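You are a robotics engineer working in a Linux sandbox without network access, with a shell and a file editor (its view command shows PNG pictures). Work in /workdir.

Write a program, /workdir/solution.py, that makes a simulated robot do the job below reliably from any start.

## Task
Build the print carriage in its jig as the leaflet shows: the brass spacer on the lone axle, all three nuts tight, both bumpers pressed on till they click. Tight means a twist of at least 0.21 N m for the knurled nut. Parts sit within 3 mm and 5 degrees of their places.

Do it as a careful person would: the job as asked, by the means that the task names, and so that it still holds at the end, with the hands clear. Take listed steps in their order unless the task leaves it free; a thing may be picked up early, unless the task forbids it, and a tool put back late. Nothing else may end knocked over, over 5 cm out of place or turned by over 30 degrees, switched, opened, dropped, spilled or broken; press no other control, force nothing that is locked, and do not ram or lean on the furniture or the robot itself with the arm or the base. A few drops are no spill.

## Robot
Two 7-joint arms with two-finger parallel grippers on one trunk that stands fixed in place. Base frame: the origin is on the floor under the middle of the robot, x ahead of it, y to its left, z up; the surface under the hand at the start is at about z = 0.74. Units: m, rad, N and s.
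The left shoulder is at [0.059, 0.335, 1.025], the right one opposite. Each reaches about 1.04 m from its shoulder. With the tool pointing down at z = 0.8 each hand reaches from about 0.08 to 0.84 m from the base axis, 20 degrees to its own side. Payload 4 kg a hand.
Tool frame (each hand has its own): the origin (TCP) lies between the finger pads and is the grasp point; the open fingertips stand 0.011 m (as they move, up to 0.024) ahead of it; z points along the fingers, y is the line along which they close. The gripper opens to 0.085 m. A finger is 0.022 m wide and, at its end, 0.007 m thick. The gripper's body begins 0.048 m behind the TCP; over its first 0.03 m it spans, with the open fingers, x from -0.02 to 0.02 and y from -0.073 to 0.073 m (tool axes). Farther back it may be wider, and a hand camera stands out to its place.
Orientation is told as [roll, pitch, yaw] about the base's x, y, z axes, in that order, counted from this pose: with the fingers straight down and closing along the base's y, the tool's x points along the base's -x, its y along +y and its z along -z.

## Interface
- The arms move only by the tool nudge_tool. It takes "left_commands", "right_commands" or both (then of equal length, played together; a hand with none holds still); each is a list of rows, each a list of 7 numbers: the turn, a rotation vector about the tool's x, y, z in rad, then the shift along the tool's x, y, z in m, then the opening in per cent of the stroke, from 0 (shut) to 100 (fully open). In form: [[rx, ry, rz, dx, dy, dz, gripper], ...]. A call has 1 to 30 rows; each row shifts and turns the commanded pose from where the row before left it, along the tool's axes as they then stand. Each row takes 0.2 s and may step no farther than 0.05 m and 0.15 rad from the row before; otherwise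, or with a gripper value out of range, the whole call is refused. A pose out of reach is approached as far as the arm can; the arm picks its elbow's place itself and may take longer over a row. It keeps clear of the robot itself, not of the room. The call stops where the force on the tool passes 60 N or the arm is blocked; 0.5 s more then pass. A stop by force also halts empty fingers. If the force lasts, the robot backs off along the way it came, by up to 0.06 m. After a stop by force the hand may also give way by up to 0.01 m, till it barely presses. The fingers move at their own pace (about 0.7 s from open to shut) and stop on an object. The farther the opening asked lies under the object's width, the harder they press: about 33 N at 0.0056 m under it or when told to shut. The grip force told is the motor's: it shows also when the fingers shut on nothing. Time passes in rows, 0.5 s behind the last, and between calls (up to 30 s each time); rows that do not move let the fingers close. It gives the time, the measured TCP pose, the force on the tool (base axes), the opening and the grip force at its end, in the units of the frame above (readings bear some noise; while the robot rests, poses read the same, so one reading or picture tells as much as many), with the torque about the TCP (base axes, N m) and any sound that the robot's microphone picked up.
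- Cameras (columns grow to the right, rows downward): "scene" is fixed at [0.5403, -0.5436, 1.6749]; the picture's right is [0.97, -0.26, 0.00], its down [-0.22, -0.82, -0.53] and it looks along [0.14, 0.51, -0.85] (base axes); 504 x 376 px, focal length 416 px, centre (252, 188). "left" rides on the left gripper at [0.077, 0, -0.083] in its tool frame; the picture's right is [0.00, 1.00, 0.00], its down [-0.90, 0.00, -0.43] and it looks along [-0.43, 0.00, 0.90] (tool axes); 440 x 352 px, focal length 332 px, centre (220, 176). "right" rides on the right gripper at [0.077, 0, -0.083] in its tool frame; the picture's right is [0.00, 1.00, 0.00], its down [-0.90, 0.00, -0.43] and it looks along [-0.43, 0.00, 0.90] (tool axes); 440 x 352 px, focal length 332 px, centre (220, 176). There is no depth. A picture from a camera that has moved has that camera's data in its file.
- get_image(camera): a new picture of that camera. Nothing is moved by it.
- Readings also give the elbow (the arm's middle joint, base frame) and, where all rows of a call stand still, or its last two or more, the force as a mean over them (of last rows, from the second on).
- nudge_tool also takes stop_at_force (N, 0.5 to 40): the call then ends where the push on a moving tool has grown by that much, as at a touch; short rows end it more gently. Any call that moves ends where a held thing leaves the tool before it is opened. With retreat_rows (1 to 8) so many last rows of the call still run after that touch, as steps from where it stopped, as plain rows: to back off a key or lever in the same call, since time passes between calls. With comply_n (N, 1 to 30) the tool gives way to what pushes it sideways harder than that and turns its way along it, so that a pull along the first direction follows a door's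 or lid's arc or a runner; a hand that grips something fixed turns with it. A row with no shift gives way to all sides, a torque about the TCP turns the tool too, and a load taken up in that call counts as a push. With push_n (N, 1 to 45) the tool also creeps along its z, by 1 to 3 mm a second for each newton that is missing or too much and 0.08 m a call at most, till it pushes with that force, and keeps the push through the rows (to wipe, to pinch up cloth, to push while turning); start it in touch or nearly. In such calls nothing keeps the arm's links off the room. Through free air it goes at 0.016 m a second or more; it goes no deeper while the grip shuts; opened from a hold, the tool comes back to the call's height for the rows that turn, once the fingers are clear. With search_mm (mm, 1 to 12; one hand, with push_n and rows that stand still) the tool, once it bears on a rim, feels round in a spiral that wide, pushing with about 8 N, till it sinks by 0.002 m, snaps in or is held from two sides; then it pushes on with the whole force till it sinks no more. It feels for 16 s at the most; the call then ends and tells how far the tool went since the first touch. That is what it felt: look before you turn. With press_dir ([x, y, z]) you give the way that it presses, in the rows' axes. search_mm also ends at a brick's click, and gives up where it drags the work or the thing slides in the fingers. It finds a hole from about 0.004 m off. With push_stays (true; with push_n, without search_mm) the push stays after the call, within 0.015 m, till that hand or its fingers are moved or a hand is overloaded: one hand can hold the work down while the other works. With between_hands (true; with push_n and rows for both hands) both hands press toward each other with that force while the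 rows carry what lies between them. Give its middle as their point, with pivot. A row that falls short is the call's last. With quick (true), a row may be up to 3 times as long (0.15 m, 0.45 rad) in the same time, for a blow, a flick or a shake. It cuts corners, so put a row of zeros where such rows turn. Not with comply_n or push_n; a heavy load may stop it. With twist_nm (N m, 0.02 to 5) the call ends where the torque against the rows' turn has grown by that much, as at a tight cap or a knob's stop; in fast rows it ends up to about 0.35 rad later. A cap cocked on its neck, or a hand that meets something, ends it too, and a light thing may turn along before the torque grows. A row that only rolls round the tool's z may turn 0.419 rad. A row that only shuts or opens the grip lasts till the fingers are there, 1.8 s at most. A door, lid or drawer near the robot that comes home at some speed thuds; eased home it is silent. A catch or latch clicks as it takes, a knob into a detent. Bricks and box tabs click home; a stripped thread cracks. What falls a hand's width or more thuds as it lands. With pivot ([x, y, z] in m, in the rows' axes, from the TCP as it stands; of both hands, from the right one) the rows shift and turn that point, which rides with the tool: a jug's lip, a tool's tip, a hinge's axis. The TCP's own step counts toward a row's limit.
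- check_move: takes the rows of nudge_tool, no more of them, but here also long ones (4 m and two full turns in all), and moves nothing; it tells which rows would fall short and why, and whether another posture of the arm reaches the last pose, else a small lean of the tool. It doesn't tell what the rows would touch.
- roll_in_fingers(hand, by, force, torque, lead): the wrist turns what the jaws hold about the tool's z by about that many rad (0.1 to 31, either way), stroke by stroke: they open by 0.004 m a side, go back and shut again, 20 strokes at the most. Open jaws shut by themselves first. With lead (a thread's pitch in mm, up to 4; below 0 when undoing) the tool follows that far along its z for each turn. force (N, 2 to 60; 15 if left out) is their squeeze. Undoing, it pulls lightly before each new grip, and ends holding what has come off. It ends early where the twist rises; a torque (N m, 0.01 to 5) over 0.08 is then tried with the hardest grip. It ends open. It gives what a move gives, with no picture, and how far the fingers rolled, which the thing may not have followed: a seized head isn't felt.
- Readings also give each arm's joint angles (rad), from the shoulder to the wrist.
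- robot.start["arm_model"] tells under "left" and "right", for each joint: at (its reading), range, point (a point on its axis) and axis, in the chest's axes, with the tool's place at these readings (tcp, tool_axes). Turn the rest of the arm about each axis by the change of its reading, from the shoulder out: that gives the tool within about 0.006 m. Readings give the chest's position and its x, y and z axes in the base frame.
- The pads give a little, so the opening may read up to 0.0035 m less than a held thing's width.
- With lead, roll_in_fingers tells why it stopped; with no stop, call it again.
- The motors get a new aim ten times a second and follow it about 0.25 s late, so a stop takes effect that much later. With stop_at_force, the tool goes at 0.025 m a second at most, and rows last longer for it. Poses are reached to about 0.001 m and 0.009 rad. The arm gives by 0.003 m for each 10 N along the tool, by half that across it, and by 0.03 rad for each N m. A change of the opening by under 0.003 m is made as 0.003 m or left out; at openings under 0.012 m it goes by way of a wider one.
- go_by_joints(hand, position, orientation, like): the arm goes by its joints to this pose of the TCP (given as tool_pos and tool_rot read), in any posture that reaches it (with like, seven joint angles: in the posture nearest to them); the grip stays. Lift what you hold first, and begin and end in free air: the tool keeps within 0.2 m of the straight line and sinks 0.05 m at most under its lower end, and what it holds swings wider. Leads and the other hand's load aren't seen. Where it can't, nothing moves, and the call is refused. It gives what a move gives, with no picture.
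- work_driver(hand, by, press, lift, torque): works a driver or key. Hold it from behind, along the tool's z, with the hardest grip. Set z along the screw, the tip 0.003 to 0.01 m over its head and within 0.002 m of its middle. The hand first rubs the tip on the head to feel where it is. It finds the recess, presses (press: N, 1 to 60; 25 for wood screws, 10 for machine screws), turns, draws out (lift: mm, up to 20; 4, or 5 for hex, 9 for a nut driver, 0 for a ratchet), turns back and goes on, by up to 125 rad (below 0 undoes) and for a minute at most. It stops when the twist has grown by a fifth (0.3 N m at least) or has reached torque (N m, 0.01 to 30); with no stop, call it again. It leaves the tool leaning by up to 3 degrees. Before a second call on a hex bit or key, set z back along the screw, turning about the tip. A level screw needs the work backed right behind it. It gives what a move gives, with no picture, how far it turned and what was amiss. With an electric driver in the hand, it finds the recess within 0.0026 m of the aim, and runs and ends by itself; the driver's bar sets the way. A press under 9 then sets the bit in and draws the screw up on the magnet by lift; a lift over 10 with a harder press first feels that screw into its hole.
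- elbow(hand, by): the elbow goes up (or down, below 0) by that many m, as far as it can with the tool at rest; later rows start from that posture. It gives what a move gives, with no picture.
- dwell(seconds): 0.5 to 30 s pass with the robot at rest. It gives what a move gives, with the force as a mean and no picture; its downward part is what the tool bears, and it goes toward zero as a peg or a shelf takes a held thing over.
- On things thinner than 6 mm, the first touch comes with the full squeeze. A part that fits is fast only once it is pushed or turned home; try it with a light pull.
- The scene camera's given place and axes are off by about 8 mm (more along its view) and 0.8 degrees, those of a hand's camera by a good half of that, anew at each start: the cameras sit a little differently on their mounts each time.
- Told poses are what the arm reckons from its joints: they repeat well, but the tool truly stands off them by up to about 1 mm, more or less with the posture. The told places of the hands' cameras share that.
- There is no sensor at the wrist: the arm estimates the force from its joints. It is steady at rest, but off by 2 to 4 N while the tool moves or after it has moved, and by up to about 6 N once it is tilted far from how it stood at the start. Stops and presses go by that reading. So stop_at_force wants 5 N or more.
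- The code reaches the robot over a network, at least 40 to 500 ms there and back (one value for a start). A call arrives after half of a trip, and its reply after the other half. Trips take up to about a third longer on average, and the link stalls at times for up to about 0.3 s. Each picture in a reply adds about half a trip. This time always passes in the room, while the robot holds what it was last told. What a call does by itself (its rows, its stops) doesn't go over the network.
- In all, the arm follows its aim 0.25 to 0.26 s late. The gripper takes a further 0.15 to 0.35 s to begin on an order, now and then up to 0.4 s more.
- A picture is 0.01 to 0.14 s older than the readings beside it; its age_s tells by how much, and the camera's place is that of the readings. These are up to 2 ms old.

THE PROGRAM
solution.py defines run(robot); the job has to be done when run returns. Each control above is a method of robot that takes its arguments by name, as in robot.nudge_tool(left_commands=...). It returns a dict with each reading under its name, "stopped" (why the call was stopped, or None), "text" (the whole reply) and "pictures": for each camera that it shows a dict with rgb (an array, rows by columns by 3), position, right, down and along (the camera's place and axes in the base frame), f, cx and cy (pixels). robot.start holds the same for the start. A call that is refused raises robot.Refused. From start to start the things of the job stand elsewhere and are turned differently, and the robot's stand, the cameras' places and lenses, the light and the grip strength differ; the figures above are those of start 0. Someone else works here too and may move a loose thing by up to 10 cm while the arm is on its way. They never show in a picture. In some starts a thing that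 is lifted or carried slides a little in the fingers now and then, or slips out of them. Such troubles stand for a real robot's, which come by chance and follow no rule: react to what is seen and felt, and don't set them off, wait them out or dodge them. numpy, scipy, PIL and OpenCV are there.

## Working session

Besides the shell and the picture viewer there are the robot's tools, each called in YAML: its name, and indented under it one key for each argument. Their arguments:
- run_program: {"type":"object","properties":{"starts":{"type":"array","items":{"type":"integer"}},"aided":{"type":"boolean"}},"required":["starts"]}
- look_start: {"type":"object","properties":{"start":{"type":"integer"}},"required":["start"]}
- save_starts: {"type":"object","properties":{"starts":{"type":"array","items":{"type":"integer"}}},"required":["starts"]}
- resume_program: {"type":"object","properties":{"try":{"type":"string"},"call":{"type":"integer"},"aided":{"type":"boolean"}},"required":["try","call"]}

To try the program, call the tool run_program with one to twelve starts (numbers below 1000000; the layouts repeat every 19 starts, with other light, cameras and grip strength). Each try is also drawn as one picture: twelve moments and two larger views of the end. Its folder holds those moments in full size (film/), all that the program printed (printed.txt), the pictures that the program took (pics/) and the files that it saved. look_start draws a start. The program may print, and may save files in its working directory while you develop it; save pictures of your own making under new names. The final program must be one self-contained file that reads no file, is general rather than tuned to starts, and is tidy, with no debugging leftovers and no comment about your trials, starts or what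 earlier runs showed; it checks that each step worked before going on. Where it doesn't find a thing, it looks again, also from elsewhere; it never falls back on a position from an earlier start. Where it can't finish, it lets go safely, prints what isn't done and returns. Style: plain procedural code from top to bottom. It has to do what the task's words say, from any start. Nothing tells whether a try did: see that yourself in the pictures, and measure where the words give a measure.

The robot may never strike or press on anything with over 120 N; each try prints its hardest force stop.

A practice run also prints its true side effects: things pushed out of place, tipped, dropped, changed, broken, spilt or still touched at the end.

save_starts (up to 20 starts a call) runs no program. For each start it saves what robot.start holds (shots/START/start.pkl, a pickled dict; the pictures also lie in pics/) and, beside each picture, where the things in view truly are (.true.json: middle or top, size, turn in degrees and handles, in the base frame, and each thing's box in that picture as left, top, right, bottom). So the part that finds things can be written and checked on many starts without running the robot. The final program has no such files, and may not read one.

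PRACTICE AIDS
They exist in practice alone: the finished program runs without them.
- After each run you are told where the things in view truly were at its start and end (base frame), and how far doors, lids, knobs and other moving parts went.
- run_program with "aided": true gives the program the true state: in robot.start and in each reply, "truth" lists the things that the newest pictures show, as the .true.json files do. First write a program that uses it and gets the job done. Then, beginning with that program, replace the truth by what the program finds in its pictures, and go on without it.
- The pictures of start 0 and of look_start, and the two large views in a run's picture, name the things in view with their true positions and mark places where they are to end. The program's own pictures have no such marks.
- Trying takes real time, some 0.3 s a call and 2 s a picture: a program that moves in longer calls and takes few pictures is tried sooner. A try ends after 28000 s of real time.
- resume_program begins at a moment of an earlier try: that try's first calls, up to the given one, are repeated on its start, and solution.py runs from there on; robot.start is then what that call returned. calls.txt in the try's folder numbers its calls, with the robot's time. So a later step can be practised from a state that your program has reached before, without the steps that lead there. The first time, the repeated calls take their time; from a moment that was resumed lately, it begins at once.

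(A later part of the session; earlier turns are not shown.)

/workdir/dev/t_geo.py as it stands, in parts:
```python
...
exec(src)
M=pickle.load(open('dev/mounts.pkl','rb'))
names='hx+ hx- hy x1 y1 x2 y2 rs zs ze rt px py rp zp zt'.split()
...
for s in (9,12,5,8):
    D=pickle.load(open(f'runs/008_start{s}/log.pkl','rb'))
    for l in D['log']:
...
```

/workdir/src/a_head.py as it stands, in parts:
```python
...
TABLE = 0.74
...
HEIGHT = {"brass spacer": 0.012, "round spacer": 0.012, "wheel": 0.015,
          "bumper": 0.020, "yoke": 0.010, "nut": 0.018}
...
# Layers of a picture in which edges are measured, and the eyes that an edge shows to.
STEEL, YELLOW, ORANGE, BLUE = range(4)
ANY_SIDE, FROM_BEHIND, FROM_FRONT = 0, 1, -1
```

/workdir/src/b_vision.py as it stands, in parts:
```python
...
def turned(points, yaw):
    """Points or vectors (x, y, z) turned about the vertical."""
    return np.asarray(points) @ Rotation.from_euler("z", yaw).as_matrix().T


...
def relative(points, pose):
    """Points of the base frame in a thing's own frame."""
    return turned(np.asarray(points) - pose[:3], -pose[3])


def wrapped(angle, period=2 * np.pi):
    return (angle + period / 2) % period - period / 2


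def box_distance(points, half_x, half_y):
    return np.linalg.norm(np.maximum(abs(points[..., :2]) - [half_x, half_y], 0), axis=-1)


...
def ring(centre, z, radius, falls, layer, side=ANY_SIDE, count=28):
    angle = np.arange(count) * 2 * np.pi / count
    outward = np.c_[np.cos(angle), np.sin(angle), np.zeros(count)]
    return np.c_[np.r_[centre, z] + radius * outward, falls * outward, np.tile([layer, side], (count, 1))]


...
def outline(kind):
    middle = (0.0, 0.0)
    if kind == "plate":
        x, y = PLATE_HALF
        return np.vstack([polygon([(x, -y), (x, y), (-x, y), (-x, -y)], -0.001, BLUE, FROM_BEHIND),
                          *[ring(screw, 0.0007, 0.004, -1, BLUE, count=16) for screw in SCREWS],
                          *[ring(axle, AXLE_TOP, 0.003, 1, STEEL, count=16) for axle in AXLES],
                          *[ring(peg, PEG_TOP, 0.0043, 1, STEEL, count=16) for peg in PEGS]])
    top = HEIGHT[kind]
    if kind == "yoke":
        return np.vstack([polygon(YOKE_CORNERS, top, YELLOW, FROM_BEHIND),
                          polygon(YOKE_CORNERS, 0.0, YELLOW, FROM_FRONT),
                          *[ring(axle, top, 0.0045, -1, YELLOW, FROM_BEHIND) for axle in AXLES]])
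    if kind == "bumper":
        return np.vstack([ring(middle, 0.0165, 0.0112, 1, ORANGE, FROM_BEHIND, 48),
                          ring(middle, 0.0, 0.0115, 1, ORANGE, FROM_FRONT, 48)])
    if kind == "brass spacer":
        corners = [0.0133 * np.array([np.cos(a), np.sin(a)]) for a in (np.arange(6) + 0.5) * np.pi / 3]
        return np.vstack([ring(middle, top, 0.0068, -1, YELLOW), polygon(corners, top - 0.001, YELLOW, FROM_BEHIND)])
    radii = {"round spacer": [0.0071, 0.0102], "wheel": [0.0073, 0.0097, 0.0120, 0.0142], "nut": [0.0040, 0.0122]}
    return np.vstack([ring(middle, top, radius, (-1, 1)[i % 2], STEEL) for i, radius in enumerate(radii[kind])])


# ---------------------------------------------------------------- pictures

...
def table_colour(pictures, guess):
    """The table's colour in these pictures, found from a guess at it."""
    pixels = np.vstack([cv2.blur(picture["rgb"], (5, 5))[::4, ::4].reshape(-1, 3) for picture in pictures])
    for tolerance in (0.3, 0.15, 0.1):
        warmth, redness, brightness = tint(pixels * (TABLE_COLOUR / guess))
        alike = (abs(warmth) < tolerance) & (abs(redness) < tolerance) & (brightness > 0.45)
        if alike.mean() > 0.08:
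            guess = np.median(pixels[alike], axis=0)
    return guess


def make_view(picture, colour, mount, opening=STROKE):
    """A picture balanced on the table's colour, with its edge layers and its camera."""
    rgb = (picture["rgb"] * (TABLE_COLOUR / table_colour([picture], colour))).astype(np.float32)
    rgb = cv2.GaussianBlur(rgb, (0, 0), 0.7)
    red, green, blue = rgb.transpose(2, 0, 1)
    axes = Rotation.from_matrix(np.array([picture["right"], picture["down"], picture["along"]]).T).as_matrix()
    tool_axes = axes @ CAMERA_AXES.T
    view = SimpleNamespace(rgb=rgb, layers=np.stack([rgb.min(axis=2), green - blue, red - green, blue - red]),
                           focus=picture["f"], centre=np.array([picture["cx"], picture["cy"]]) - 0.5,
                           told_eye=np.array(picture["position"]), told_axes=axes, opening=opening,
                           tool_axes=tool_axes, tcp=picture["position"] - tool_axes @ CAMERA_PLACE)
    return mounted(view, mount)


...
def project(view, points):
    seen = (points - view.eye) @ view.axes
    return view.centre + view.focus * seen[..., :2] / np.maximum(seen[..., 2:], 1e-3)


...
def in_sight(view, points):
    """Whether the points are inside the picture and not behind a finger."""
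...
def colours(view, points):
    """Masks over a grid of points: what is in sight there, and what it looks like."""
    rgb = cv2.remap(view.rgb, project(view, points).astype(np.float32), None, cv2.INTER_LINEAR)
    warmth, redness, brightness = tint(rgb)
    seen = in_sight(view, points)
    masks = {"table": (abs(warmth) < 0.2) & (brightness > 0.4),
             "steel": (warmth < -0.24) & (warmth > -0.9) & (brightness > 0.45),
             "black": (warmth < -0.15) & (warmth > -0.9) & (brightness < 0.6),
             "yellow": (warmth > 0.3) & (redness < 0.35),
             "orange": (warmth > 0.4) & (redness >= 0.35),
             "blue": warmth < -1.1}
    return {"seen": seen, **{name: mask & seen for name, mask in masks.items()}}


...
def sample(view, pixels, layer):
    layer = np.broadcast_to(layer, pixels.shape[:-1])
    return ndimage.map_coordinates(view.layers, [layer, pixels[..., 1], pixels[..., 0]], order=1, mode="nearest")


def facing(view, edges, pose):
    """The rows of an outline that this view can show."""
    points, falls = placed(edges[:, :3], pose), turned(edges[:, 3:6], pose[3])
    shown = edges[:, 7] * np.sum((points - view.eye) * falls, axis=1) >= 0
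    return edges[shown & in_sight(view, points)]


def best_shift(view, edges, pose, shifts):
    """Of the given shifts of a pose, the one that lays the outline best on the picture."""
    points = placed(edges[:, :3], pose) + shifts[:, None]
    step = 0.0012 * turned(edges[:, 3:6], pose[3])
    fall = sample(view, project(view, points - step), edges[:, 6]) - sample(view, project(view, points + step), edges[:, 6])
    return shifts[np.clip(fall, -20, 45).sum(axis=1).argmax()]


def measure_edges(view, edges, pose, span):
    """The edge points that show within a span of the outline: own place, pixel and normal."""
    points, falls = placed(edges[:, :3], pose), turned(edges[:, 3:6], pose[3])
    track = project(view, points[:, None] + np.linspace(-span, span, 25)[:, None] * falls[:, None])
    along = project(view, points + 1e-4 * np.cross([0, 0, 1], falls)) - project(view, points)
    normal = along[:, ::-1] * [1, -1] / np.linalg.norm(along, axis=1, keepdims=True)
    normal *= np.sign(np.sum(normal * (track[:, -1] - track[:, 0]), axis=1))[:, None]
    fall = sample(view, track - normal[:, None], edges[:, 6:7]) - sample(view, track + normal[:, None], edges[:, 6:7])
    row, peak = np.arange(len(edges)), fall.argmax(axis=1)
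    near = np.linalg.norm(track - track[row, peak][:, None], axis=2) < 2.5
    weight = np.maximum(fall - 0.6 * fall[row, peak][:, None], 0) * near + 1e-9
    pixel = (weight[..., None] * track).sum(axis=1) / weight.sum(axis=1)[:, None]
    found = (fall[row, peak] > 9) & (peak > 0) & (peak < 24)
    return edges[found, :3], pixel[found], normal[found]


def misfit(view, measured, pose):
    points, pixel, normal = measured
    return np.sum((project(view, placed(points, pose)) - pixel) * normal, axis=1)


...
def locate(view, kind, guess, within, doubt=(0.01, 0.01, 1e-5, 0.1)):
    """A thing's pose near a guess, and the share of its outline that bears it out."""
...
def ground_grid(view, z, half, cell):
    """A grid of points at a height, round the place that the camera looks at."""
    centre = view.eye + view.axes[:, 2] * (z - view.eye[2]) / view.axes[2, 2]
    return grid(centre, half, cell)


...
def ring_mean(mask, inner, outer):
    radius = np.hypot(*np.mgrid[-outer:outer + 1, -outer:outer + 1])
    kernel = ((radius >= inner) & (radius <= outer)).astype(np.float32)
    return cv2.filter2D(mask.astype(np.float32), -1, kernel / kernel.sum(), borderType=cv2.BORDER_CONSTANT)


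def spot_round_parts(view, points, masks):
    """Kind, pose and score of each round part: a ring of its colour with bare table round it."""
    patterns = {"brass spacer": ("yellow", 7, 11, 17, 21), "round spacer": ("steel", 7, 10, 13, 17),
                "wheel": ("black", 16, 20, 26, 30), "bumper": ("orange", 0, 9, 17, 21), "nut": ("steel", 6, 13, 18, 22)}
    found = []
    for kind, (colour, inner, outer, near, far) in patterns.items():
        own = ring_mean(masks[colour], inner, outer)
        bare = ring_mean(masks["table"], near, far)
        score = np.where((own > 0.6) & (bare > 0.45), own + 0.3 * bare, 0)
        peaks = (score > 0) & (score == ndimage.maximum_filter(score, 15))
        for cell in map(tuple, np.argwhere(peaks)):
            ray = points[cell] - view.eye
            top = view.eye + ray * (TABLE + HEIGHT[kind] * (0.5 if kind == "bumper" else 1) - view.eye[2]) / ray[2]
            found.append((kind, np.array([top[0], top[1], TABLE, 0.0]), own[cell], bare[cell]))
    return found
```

```bash
cd /workdir && python - <<'E'
s=open('src/b_vision.py').read()
s=s.replace('''    for tolerance in (0.3, 0.15, 0.1):
''','''    for tolerance in (0.15, 0.12, 0.1):
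''')
s=s.replace('''"blue": warmth < -1.1}''','''"blue": warmth < -1.1}''')
i=s.index('def spot_round_parts')
s=s[:i]+'''def spot_round_parts(view, points, masks):
    """Guesses at the round parts: a ring of the part's colour with bare table round it."""
    patterns = {"brass spacer": ("yellow", 7, 11, 17, 21), "round spacer": ("steel", 7, 10, 13, 17),
                "wheel": ("black", 16, 20, 26, 30), "bumper": ("orange", 0, 9, 17, 21), "nut": ("steel", 6, 13, 18, 22)}
    for kind, (colour, inner, outer, near, far) in patterns.items():
        own, bare = ring_mean(masks[colour], inner, outer), ring_mean(masks["table"], near, far)
        score = cv2.GaussianBlur(own + 0.3 * bare, (0, 0), 2.5)
        peaks = (own > 0.6) & (bare > 0.45) & (score == cv2.dilate(score, np.ones((13, 13), np.uint8)))
        for point in points[peaks]:
            height = TABLE + HEIGHT[kind] * (0.5 if kind == "bumper" else 1.0)
            x, y, _ = view.eye + (point - view.eye) * (height - view.eye[2]) / (point[2] - view.eye[2])
            yield kind, np.array([x, y, TABLE, 0.0])


def yoke_distance(points):
    """How far points of the yoke's own frame lie outside it, seen from above."""
    return np.minimum(box_distance(points - [0.034, 0, 0], 0.014, 0.074),
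                      box_distance(points - [-0.016, 0, 0], 0.036, 0.014))


def spot_yoke(view, points, masks):
    """Guesses at the yoke: a large yellow patch, and the turn that covers most of it."""
    labels, count = ndimage.label(masks["yellow"])
    areas = np.bincount(labels.ravel())
    for label in np.flatnonzero((areas > 2500) & (areas < 9000)):
        patch = points[labels == label][::5]
        patch = view.eye + (patch - view.eye) * (TABLE + 0.005 - view.eye[2]) / (patch[0, 2] - view.eye[2])
        middle = np.r_[patch.mean(axis=0)[:2], TABLE]
        poses = [np.r_[middle - turned([0.0176, 0, 0], yaw), yaw] for yaw in np.radians(np.arange(-180, 180, 2))]
        yield "yoke", min(poses, key=lambda pose: yoke_distance(relative(patch, pose)).sum())


def hexagon_yaw(view, pose):
    """The turn of the brass spacer, from where its corners stand out."""
    yaws = np.radians(np.arange(-30, 30, 3))
    corners = facing(view, ring((0.0, 0.0), 0.011, 0.0126, 1, YELLOW, FROM_BEHIND, 120), pose * [1, 1, 1, 0])
    brass = sample(view, project(view, corners[:, :3] + pose[:3]), YELLOW)
    angle = np.arctan2(corners[:, 1], corners[:, 0])
    return yaws[np.argmin(np.cos(6 * (angle - yaws[:, None])) @ (brass - brass.mean()))]


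def spot_parts(view):
    """The parts that stand on the table in this view, each with its kind, pose and trust."""
    points = ground_grid(view, TABLE + 0.015, 0.3, 0.001)
    masks = colours(view, points)
    fits = []
    for kind, guess in [*spot_round_parts(view, points, masks), *spot_yoke(view, points, masks)]:
        pose, trust = locate(view, kind, guess, 0.006)
        if kind == "brass spacer" and trust > 0.3:
            pose, trust = locate(view, kind, np.r_[pose[:3], hexagon_yaw(view, pose)], 0.001)
        if trust > 0.65 or kind == "yoke":
            fits.append(SimpleNamespace(kind=kind, pose=pose, trust=trust))
    parts = []
    for fit in sorted(fits, key=lambda fit: -fit.trust):
        if all(np.linalg.norm((fit.pose - part.pose)[:2]) > 0.02 for part in parts):
            parts.append(fit)
    return parts


'''
open('src/b_vision.py','w').write(s)
E
cat src/a_head.py src/b_vision.py > dev/vis.py
cat > dev/t_v2.py <<'E'
import sys,pickle,time; sys.path.insert(0,'dev')
from vis import *
np.set_printoptions(suppress=True,linewidth=200)
NAME={'round wheel spacer':'round spacer','hex wheel spacer':'brass spacer','guide wheel':'wheel','knurled nut':'nut','end bumper':'bumper','wheel yoke':'yoke'}
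CAL=pickle.load(open('dev/cal.pkl','rb'))
good={};bad=[];miss=[];tiles=[];seen={};n=0;t0=time.time()
def tile(v,c):
    u=project(v,c).astype(int).clip(0,[439,351]); tiles.append(cv2.resize(np.pad(v.rgb,((30,30),(30,30),(0,0)))[u[1]:u[1]+60,u[0]:u[0]+60].clip(0,255).astype(np.uint8),None,fx=3,fy=3))
for (r,h),(col,m,pl) in CAL.items():
    D=pickle.load(open(f'runs/{r}/log.pkl','rb')); T=[(NAME[t['name']],np.array(t['centre']),np.radians(t['yaw'])) for t in D['truth'] if t['name'] in NAME]
    for i,l in enumerate([l for l in D['log'] if l['hand']==h]):
        v=make_view(l['pic'],col,m); hit=set(); n+=1
        for f in spot_parts(v):
            k=f.kind; d=[np.hypot(*(c[:2]-f.pose[:2])) for _,c,_ in T]; j=int(np.argmin(d))
            if d[j]<.008 and T[j][0]==k:
                dy=wrapped(f.pose[3]-T[j][2]-np.pi/2,{'yoke':2*np.pi,'brass spacer':np.pi/3}.get(k,1e-9))
                good.setdefault(k,[]).append((f.trust,d[j]*1000,np.degrees(dy))); hit.add(j); seen.setdefault(r,set()).add(j)
            else: bad.append(f'{r} {h} {i} {k}/{T[j][0]} {d[j]*1000:.0f} {f.trust:.2f}'); tile(v,f.pose[:3]+[0,0,.01])
        for j,(k,c,_) in enumerate(T):
            if j not in hit and k!='yoke' and in_sight(v,ring(c[:2],c[2],.025,1,0)[:,:3]).all():
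                miss.append(f'{r} {h} {i} {k}'); tile(v,c)
for k,g in good.items(): print(k,len(g),np.percentile(g,[0,10,50,90,100],axis=0).round(2).T.tolist())
print(len(bad),bad[:30]); print(len(miss),miss[:30]); print({r:len(s) for r,s in seen.items()},(time.time()-t0)/n)
if tiles:
    while len(tiles)%10: tiles.append(tiles[0]*0)
    cv2.imwrite('dev/a.png',np.vstack([np.hstack(tiles[k:k+10]) for k in range(0,len(tiles),10)])[:,:,::-1])
E
python dev/t_v1.py >/dev/null; python dev/t_v2.py
```

```text
round spacer 31 [[0.8, 0.85, 0.95, 1.0, 1.0], [0.45, 0.79, 1.54, 2.56, 3.35], [-0.0, -0.0, 0.0, 0.0, 0.0]]
brass spacer 20 [[0.72, 0.88, 0.98, 1.0, 1.0], [0.16, 0.52, 1.5, 2.43, 3.17], [-29.32, -13.15, 3.87, 29.29, 29.79]]
bumper 50 [[0.81, 0.92, 1.0, 1.0, 1.0], [0.2, 0.63, 1.46, 2.87, 3.98], [-0.0, -0.0, 0.0, 0.0, 0.0]]
nut 66 [[0.66, 0.79, 0.96, 1.0, 1.0], [0.05, 0.36, 1.13, 2.35, 4.25], [-0.0, -0.0, -0.0, 0.0, 0.0]]
wheel 47 [[0.68, 0.73, 0.93, 1.0, 1.0], [0.16, 0.56, 0.96, 2.13, 2.85], [-0.0, -0.0, -0.0, 0.0, 0.0]]
yoke 10 [[0.34, 0.42, 0.75, 0.99, 1.0], [1.29, 1.58, 2.27, 4.17, 4.61], [-2.8, -0.75, -0.25, 0.75, 2.52]]
5 ['010_start21 left 1 yoke/yoke 29 0.05', '010_start48 right 4 yoke/yoke 28 0.17', '009_start16 left 2 yoke/yoke 38 0.08', '009_start16 right 1 yoke/yoke 58 0.11', '009_start16 right 3 yoke/yoke 21 0.08']
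7 ['010_start0 left 7 nut', '010_start0 left 8 nut', '010_start0 right 2 wheel', '010_start0 right 2 wheel', '010_start7 right 1 wheel', '010_start7 right 2 wheel', '010_start21 left 0 wheel']
{'010_start0': 12, '010_start7': 12, '010_start12': 12, '010_start21': 12, '010_start28': 11, '010_start48': 12, '009_start16': 12} 0.24486656416030156
```

View /workdir/dev/a.png

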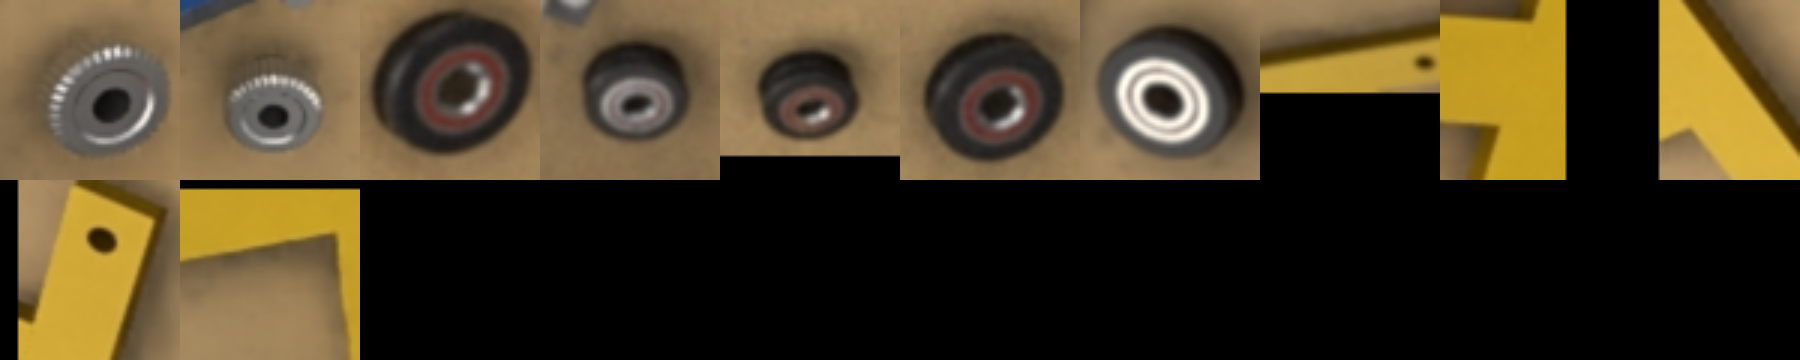

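```bash
cd /workdir && python - <<'E'
s=open('src/a_head.py').read()
s=s.replace('''STEEL, YELLOW, ORANGE, BLUE = range(4)
''','''# An edge in the layer HUE may rise or fall: a grey part stands before a warm or a blue ground.
STEEL, YELLOW, ORANGE, BLUE, HUE = range(5)
''')
open('src/a_head.py','w').write(s)
s=open('src/b_vision.py').read()
a=s.index('    radii = {"round spacer"'); b=s.index('# ---------------------------------------------------------------- pictures')
s=s[:a]+'''    if kind == "wheel":
        return np.vstack([ring(middle, top, 0.0097, -1, ORANGE), ring(middle, top, 0.012, 1, ORANGE),
                          ring(middle, top - 0.002, 0.0218, 1, HUE, FROM_BEHIND, 48),
                          ring(middle, 0.002, 0.0218, 1, HUE, FROM_FRONT)])
    if kind == "round spacer":
        return np.vstack([ring(middle, top, 0.0071, -1, STEEL), ring(middle, top, 0.0102, 1, STEEL, FROM_FRONT),
                          ring(middle, top, 0.0104, 1, HUE, FROM_BEHIND, 48)])
    return np.vstack([ring(middle, top, 0.004, -1, STEEL), ring(middle, top - 0.001, 0.0135, 1, HUE, FROM_BEHIND, 48)])


'''+s[b:]
s=s.replace('''    view = SimpleNamespace(rgb=rgb, layers=np.stack([rgb.min(axis=2), green - blue, red - green, blue - red]),
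''','''    layers = np.stack([rgb.min(axis=2), green - blue, red - green, blue - red, blue - red])
    view = SimpleNamespace(rgb=rgb, layers=layers,
''')
s=s.replace('''def facing(view''','''def contrast(view, before, after, layer):
    fall = sample(view, before, layer) - sample(view, after, layer)
    return np.where(layer == HUE, abs(fall), fall)


def facing(view''')
s=s.replace('''    fall = sample(view, project(view, points - step), edges[:, 6]) - sample(view, project(view, points + step), edges[:, 6])
''','''    fall = contrast(view, project(view, points - step), project(view, points + step), edges[:, 6])
''')
s=s.replace('''    fall = sample(view, track - normal[:, None], edges[:, 6:7]) - sample(view, track + normal[:, None], edges[:, 6:7])
''','''    fall = contrast(view, track - normal[:, None], track + normal[:, None], edges[:, 6:7])
''')
open('src/b_vision.py','w').write(s)
E
cat src/a_head.py src/b_vision.py > dev/vis.py
cat > dev/t_v3.py <<'E'
# per edge group: radial residual (mm) in close views, after the fit
import sys,pickle,time; sys.path.insert(0,'dev')
from vis import *
np.set_printoptions(suppress=True,linewidth=200)
NAME={'round wheel spacer':'round spacer','hex wheel spacer':'brass spacer','guide wheel':'wheel','knurled nut':'nut','end bumper':'bumper','wheel yoke':'yoke'}
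M=pickle.load(open('dev/mounts.pkl','rb')); G={}; E={}
def groups(v,k,pose,G):
    ed=facing(v,outline(k),pose); key=np.c_[np.hypot(*ed[:,:2].T).round(4)*(k not in('yoke','brass spacer')),ed[:,2].round(4),ed[:,6:],(np.hypot(*ed[:,:2].T)<.007)*(k=='brass spacer')]
    for u in np.unique(key,axis=0):
        e=ed[(key==u).all(1)]; m=measure_edges(v,e,pose,.002)
        if len(m[0])<3: G.setdefault((k,tuple(u.tolist())),[]).append((np.nan,0)); continue
        e2=np.array([e[np.argmin(abs(e[:,:3]-p).sum(1))] for p in m[0]])
        r0=misfit(v,m,pose); r1=misfit(v,(m[0]+.001*e2[:,3:6],m[1],m[2]),pose)
        G.setdefault((k,tuple(u.tolist())),[]).append((np.median(-r0/(r1-r0)),np.sum(abs(r0)<1)/len(e)))
def report(G):
    for k in sorted(G): a=np.array(G[k]); print(k,len(a),'along fall mm',np.nanpercentile(a[:,0],[10,50,90]).round(2),'share',np.percentile(a[:,1],[10,50]).round(2))
if __name__=='__main__':
  for s in (9,12,5,8):
    D=pickle.load(open(f'runs/008_start{s}/log.pkl','rb')); T=[(NAME[t['name']],np.array(t['centre']),np.radians(t['yaw'])) for t in D['truth'] if t['name'] in NAME]
    for l in D['log']:
        if l['tag'] not in NAME: continue
        v=make_view(l['pic'],M[s,l['hand']][1],M[s,l['hand']][0])
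        for f in spot_parts(v):
            d=[np.hypot(*(c[:2]-f.pose[:2])) for _,c,_ in T]; j=int(np.argmin(d))
            if np.hypot(*(f.pose[:2]-v.tcp[:2]))>.06: continue
            if T[j][0]!=f.kind: print('wrong',s,f.kind,T[j][0]); continue
            groups(v,f.kind,f.pose,G); E.setdefault(f.kind,[]).append([*(relative(f.pose[:3],np.r_[T[j][1],0])[:2]*1000),f.trust])
            if f.kind in('yoke','brass spacer'): print(f.kind,np.degrees(wrapped(f.pose[3]-T[j][2]-np.pi/2,2*np.pi if f.kind=='yoke' else np.pi/3)).round(1),round(f.trust,2))
  report(G)
  for k,e in E.items(): print(k,len(e),np.mean(e,0).round(2),np.std(e,0).round(2),np.min(e,0).round(2))
E
python dev/t_v3.py;  python dev/t_v2.py
```

```text
brass spacer 10.8 0.83
brass spacer 27.6 0.83
yoke -0.2 0.96
yoke 0.2 0.78
('brass spacer', (0.0, 0.011, 1.0, 1.0, 0.0)) 2 along fall mm [-0.18 -0.09  0.  ] share [0.76 0.78]
('brass spacer', (0.0, 0.012, 1.0, 0.0, 1.0)) 2 along fall mm [-0.17 -0.17 -0.17] share [0.82 0.82]
('bumper', (0.0112, 0.0165, 2.0, 1.0, 0.0)) 8 along fall mm [-0.21 -0.14 -0.07] share [1. 1.]
('bumper', (0.0115, 0.0, 2.0, -1.0, 0.0)) 8 along fall mm [-0.28 -0.18 -0.07] share [0.97 1.  ]
('nut', (0.004, 0.018, 0.0, 0.0, 0.0)) 13 along fall mm [-0.16 -0.04  0.09] share [1. 1.]
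('nut', (0.0135, 0.017, 4.0, 1.0, 0.0)) 13 along fall mm [-0.15 -0.05  0.04] share [0.86 0.96]
('round spacer', (0.0071, 0.012, 0.0, 0.0, 0.0)) 4 along fall mm [0.03 0.06 0.15] share [0.68 0.75]
('round spacer', (0.0102, 0.012, 0.0, -1.0, 0.0)) 4 along fall mm [-0.05 -0.01  0.11] share [0.95 1.  ]
('round spacer', (0.0104, 0.012, 4.0, 1.0, 0.0)) 4 along fall mm [-0.02 -0.01  0.02] share [1. 1.]
('wheel', (0.0097, 0.015, 2.0, 0.0, 0.0)) 3 along fall mm [-0.04  0.02  0.03] share [1. 1.]
('wheel', (0.012, 0.015, 2.0, 0.0, 0.0)) 3 along fall mm [-0.17 -0.1  -0.1 ] share [1. 1.]
('wheel', (0.0218, 0.002, 4.0, -1.0, 0.0)) 3 along fall mm [0.04 0.16 0.21] share [0.67 0.67]
('wheel', (0.0218, 0.013, 4.0, 1.0, 0.0)) 3 along fall mm [-0.01  0.01  0.07] share [1. 1.]
('yoke', (0.0, 0.0, 1.0, -1.0, 0.0)) 2 along fall mm [-1.02 -0.63 -0.23] share [0.06 0.32]
('yoke', (0.0, 0.01, 1.0, 1.0, 0.0)) 2 along fall mm [-0.07 -0.05 -0.03] share [1. 1.]
round spacer 4 [0.13 0.18 0.88] [0.55 0.69 0.03] [-0.42 -0.74  0.84]
wheel 3 [0.4  0.01 0.98] [0.42 0.24 0.01] [-0.17 -0.23  0.97]
bumper 8 [ 0.32 -0.3   1.  ] [0.26 0.75 0.  ] [-0.13 -1.9   1.  ]
nut 13 [-0.49 -0.28  0.99] [0.49 0.83 0.01] [-1.25 -2.15  0.96]
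brass spacer 2 [-0.13 -0.27  0.83] [0.88 0.06 0.  ] [-1.01 -0.33  0.83]
yoke 2 [-1.87 -0.25  0.87] [0.13 1.26 0.09] [-2.   -1.52  0.78]
brass spacer 20 [[0.72, 0.88, 0.98, 1.0, 1.0], [0.16, 0.52, 1.5, 2.43, 3.17], [-29.32, -13.15, 3.87, 29.29, 29.79]]
round spacer 32 [[0.67, 0.85, 0.94, 1.0, 1.0], [0.4, 0.65, 1.51, 2.54, 3.61], [-0.0, -0.0, 0.0, 0.0, 0.0]]
bumper 50 [[0.81, 0.92, 1.0, 1.0, 1.0], [0.2, 0.63, 1.46, 2.87, 3.98], [-0.0, -0.0, 0.0, 0.0, 0.0]]
nut 69 [[0.67, 0.87, 1.0, 1.0, 1.0], [0.08, 0.4, 1.08, 2.25, 4.28], [-0.0, -0.0, -0.0, 0.0, 0.0]]
wheel 36 [[0.76, 0.85, 0.99, 1.0, 1.0], [0.23, 0.53, 1.0, 2.26, 3.4], [-0.0, -0.0, 0.0, 0.0, 0.0]]
yoke 10 [[0.34, 0.42, 0.75, 0.99, 1.0], [1.29, 1.58, 2.27, 4.17, 4.61], [-2.8, -0.75, -0.25, 0.75, 2.52]]
5 ['010_start21 left 1 yoke/yoke 29 0.05', '010_start48 right 4 yoke/yoke 28 0.17', '009_start16 left 2 yoke/yoke 38 0.08', '009_start16 right 1 yoke/yoke 58 0.11', '009_start16 right 3 yoke/yoke 21 0.08']
13 ['010_start0 left 1 wheel', '010_start0 left 3 wheel', '010_start0 left 3 wheel', '010_start0 right 2 wheel', '010_start7 right 1 wheel', '010_start7 right 1 wheel', '010_start7 right 1 wheel', '010_start12 left 1 wheel', '010_start12 left 2 wheel', '010_start12 right 1 wheel', '010_start12 right 5 wheel', '010_start21 left 0 wheel', '010_start48 left 0 wheel']
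{'010_start0': 11, '010_start7': 12, '010_start12': 12, '010_start21': 12, '010_start28': 11, '010_start48': 10, '009_start16': 12} 0.23286759853363037
```

```bash
cd /workdir; ls; ls dev src runs; cat src/a_head.py
```

```text
dev
pics
runs
shots
solution.py
src
start0
dev:
a.png
b.png
base.py
c.png
cal.pkl
collect.py
core.py
lay.png
lay.py
m.py
mont.py
mounts.pkl
o.txt
s0.png
scenes0.png
scenes1.png
scenes2.png
scenes3.png
t_cal.py
t_crop.py
t_geo.py
t_hand.py
t_v1.py
t_v2.py
t_v3.py
tri.py
vis.py

runs:
002_start0
003_start0
004_start0
005_start2
006_start2
007_start2
008_start12
008_start5
008_start8
008_start9
009_start0
009_start12
009_start16
009_start21
009_start28
009_start34
009_start48
009_start7
010_start0
010_start12
010_start21
010_start28
010_start48
010_start7

src:
a_head.py
b_vision.py
"""Build the print carriage in its jig: spacers, wheels, bumpers, yoke, nuts.

A pose of a hand is [x, y, z, yaw, lean]: the fingers close across the yaw and
point down, tipped forward by the lean. A pose of a thing is [x, y, z, yaw],
with z at its underside. Things are found and measured with the hand cameras,
which are first calibrated on the carriage plate.
"""
from types import SimpleNamespace

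import cv2
import numpy as np
from scipy import ndimage
from scipy.optimize import least_squares
from scipy.spatial.transform import Rotation

TABLE = 0.74
TABLE_COLOUR = np.array([160.0, 132.0, 92.0])

# The robot.
SIDE = {"left": 1, "right": -1}
SHOULDER = {hand: np.array([0.06, 0.33 * side, 1.0247]) for hand, side in SIDE.items()}
WRIST_TO_TCP = 0.3095
REACH = 0.724                   # from the shoulder to the wrist
TWIST_RANGE = (0.2, 5.2)        # of the yaw, outward from the arm's heading
FINGERS_DOWN = np.diag([-1.0, 1.0, -1.0])
CAMERA_PLACE = np.array([0.077, 0.0, -0.083])
CAMERA_AXES = np.array([[0.0, -0.903, -0.4296], [1.0, 0.0, 0.0], [0.0, -0.4296, 0.903]])
STROKE = 0.085
CARRY_HEIGHT = 0.865

# The plate in its own frame: z from its top face, x away from the lone axle.
PLATE_TOP = 0.764
PLATE_HALF = (0.0617, 0.0996)
JIG_HALF = (0.082, 0.132)
AXLES = [(-0.036, 0.0), (0.034, 0.058), (0.034, -0.058)]
PEGS = [(-0.036, 0.078), (-0.036, -0.078)]
SCREWS = [(-0.050, 0.040), (-0.050, -0.040), (0.0451, 0.018), (0.0451, -0.018)]
AXLE_TOP = 0.051
PEG_TOP = 0.0107

# The parts: width in the fingers, height, how far over the underside the fingertips stay.
WIDTH = {"brass spacer": 0.023, "round spacer": 0.021, "wheel": 0.044,
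         "bumper": 0.023, "yoke": 0.028, "nut": 0.028}
HEIGHT = {"brass spacer": 0.012, "round spacer": 0.012, "wheel": 0.015,
          "bumper": 0.020, "yoke": 0.010, "nut": 0.018}
TIP_GAP = {"brass spacer": 0.002, "round spacer": 0.002, "wheel": 0.002,
           "bumper": 0.005, "yoke": 0.002, "nut": 0.005}
YOKE_CORNERS = [(0.048, -0.074), (0.048, 0.074), (0.020, 0.074), (0.020, 0.014),
                (-0.052, 0.014), (-0.052, -0.014), (0.020, -0.014), (0.020, -0.074)]

# The leaflet's steps: the part, and its seats on the plate.
STEPS = [("brass spacer", [(*AXLES[0], 0.0)]),
         ("round spacer", [(*axle, 0.0) for axle in AXLES[1:]]),
         ("wheel", [(*axle, 0.012) for axle in AXLES]),
         ("bumper", [(*peg, 0.0) for peg in PEGS]),
         ("yoke", [(0.0, 0.0, 0.031)]),
         ("nut", [(*axle, 0.041) for axle in AXLES])]

# Layers of a picture in which edges are measured, and the eyes that an edge shows to.
# An edge in the layer HUE may rise or fall: a grey part stands before a warm or a blue ground.
STEEL, YELLOW, ORANGE, BLUE, HUE = range(5)
ANY_SIDE, FROM_BEHIND, FROM_FRONT = 0, 1, -1
```

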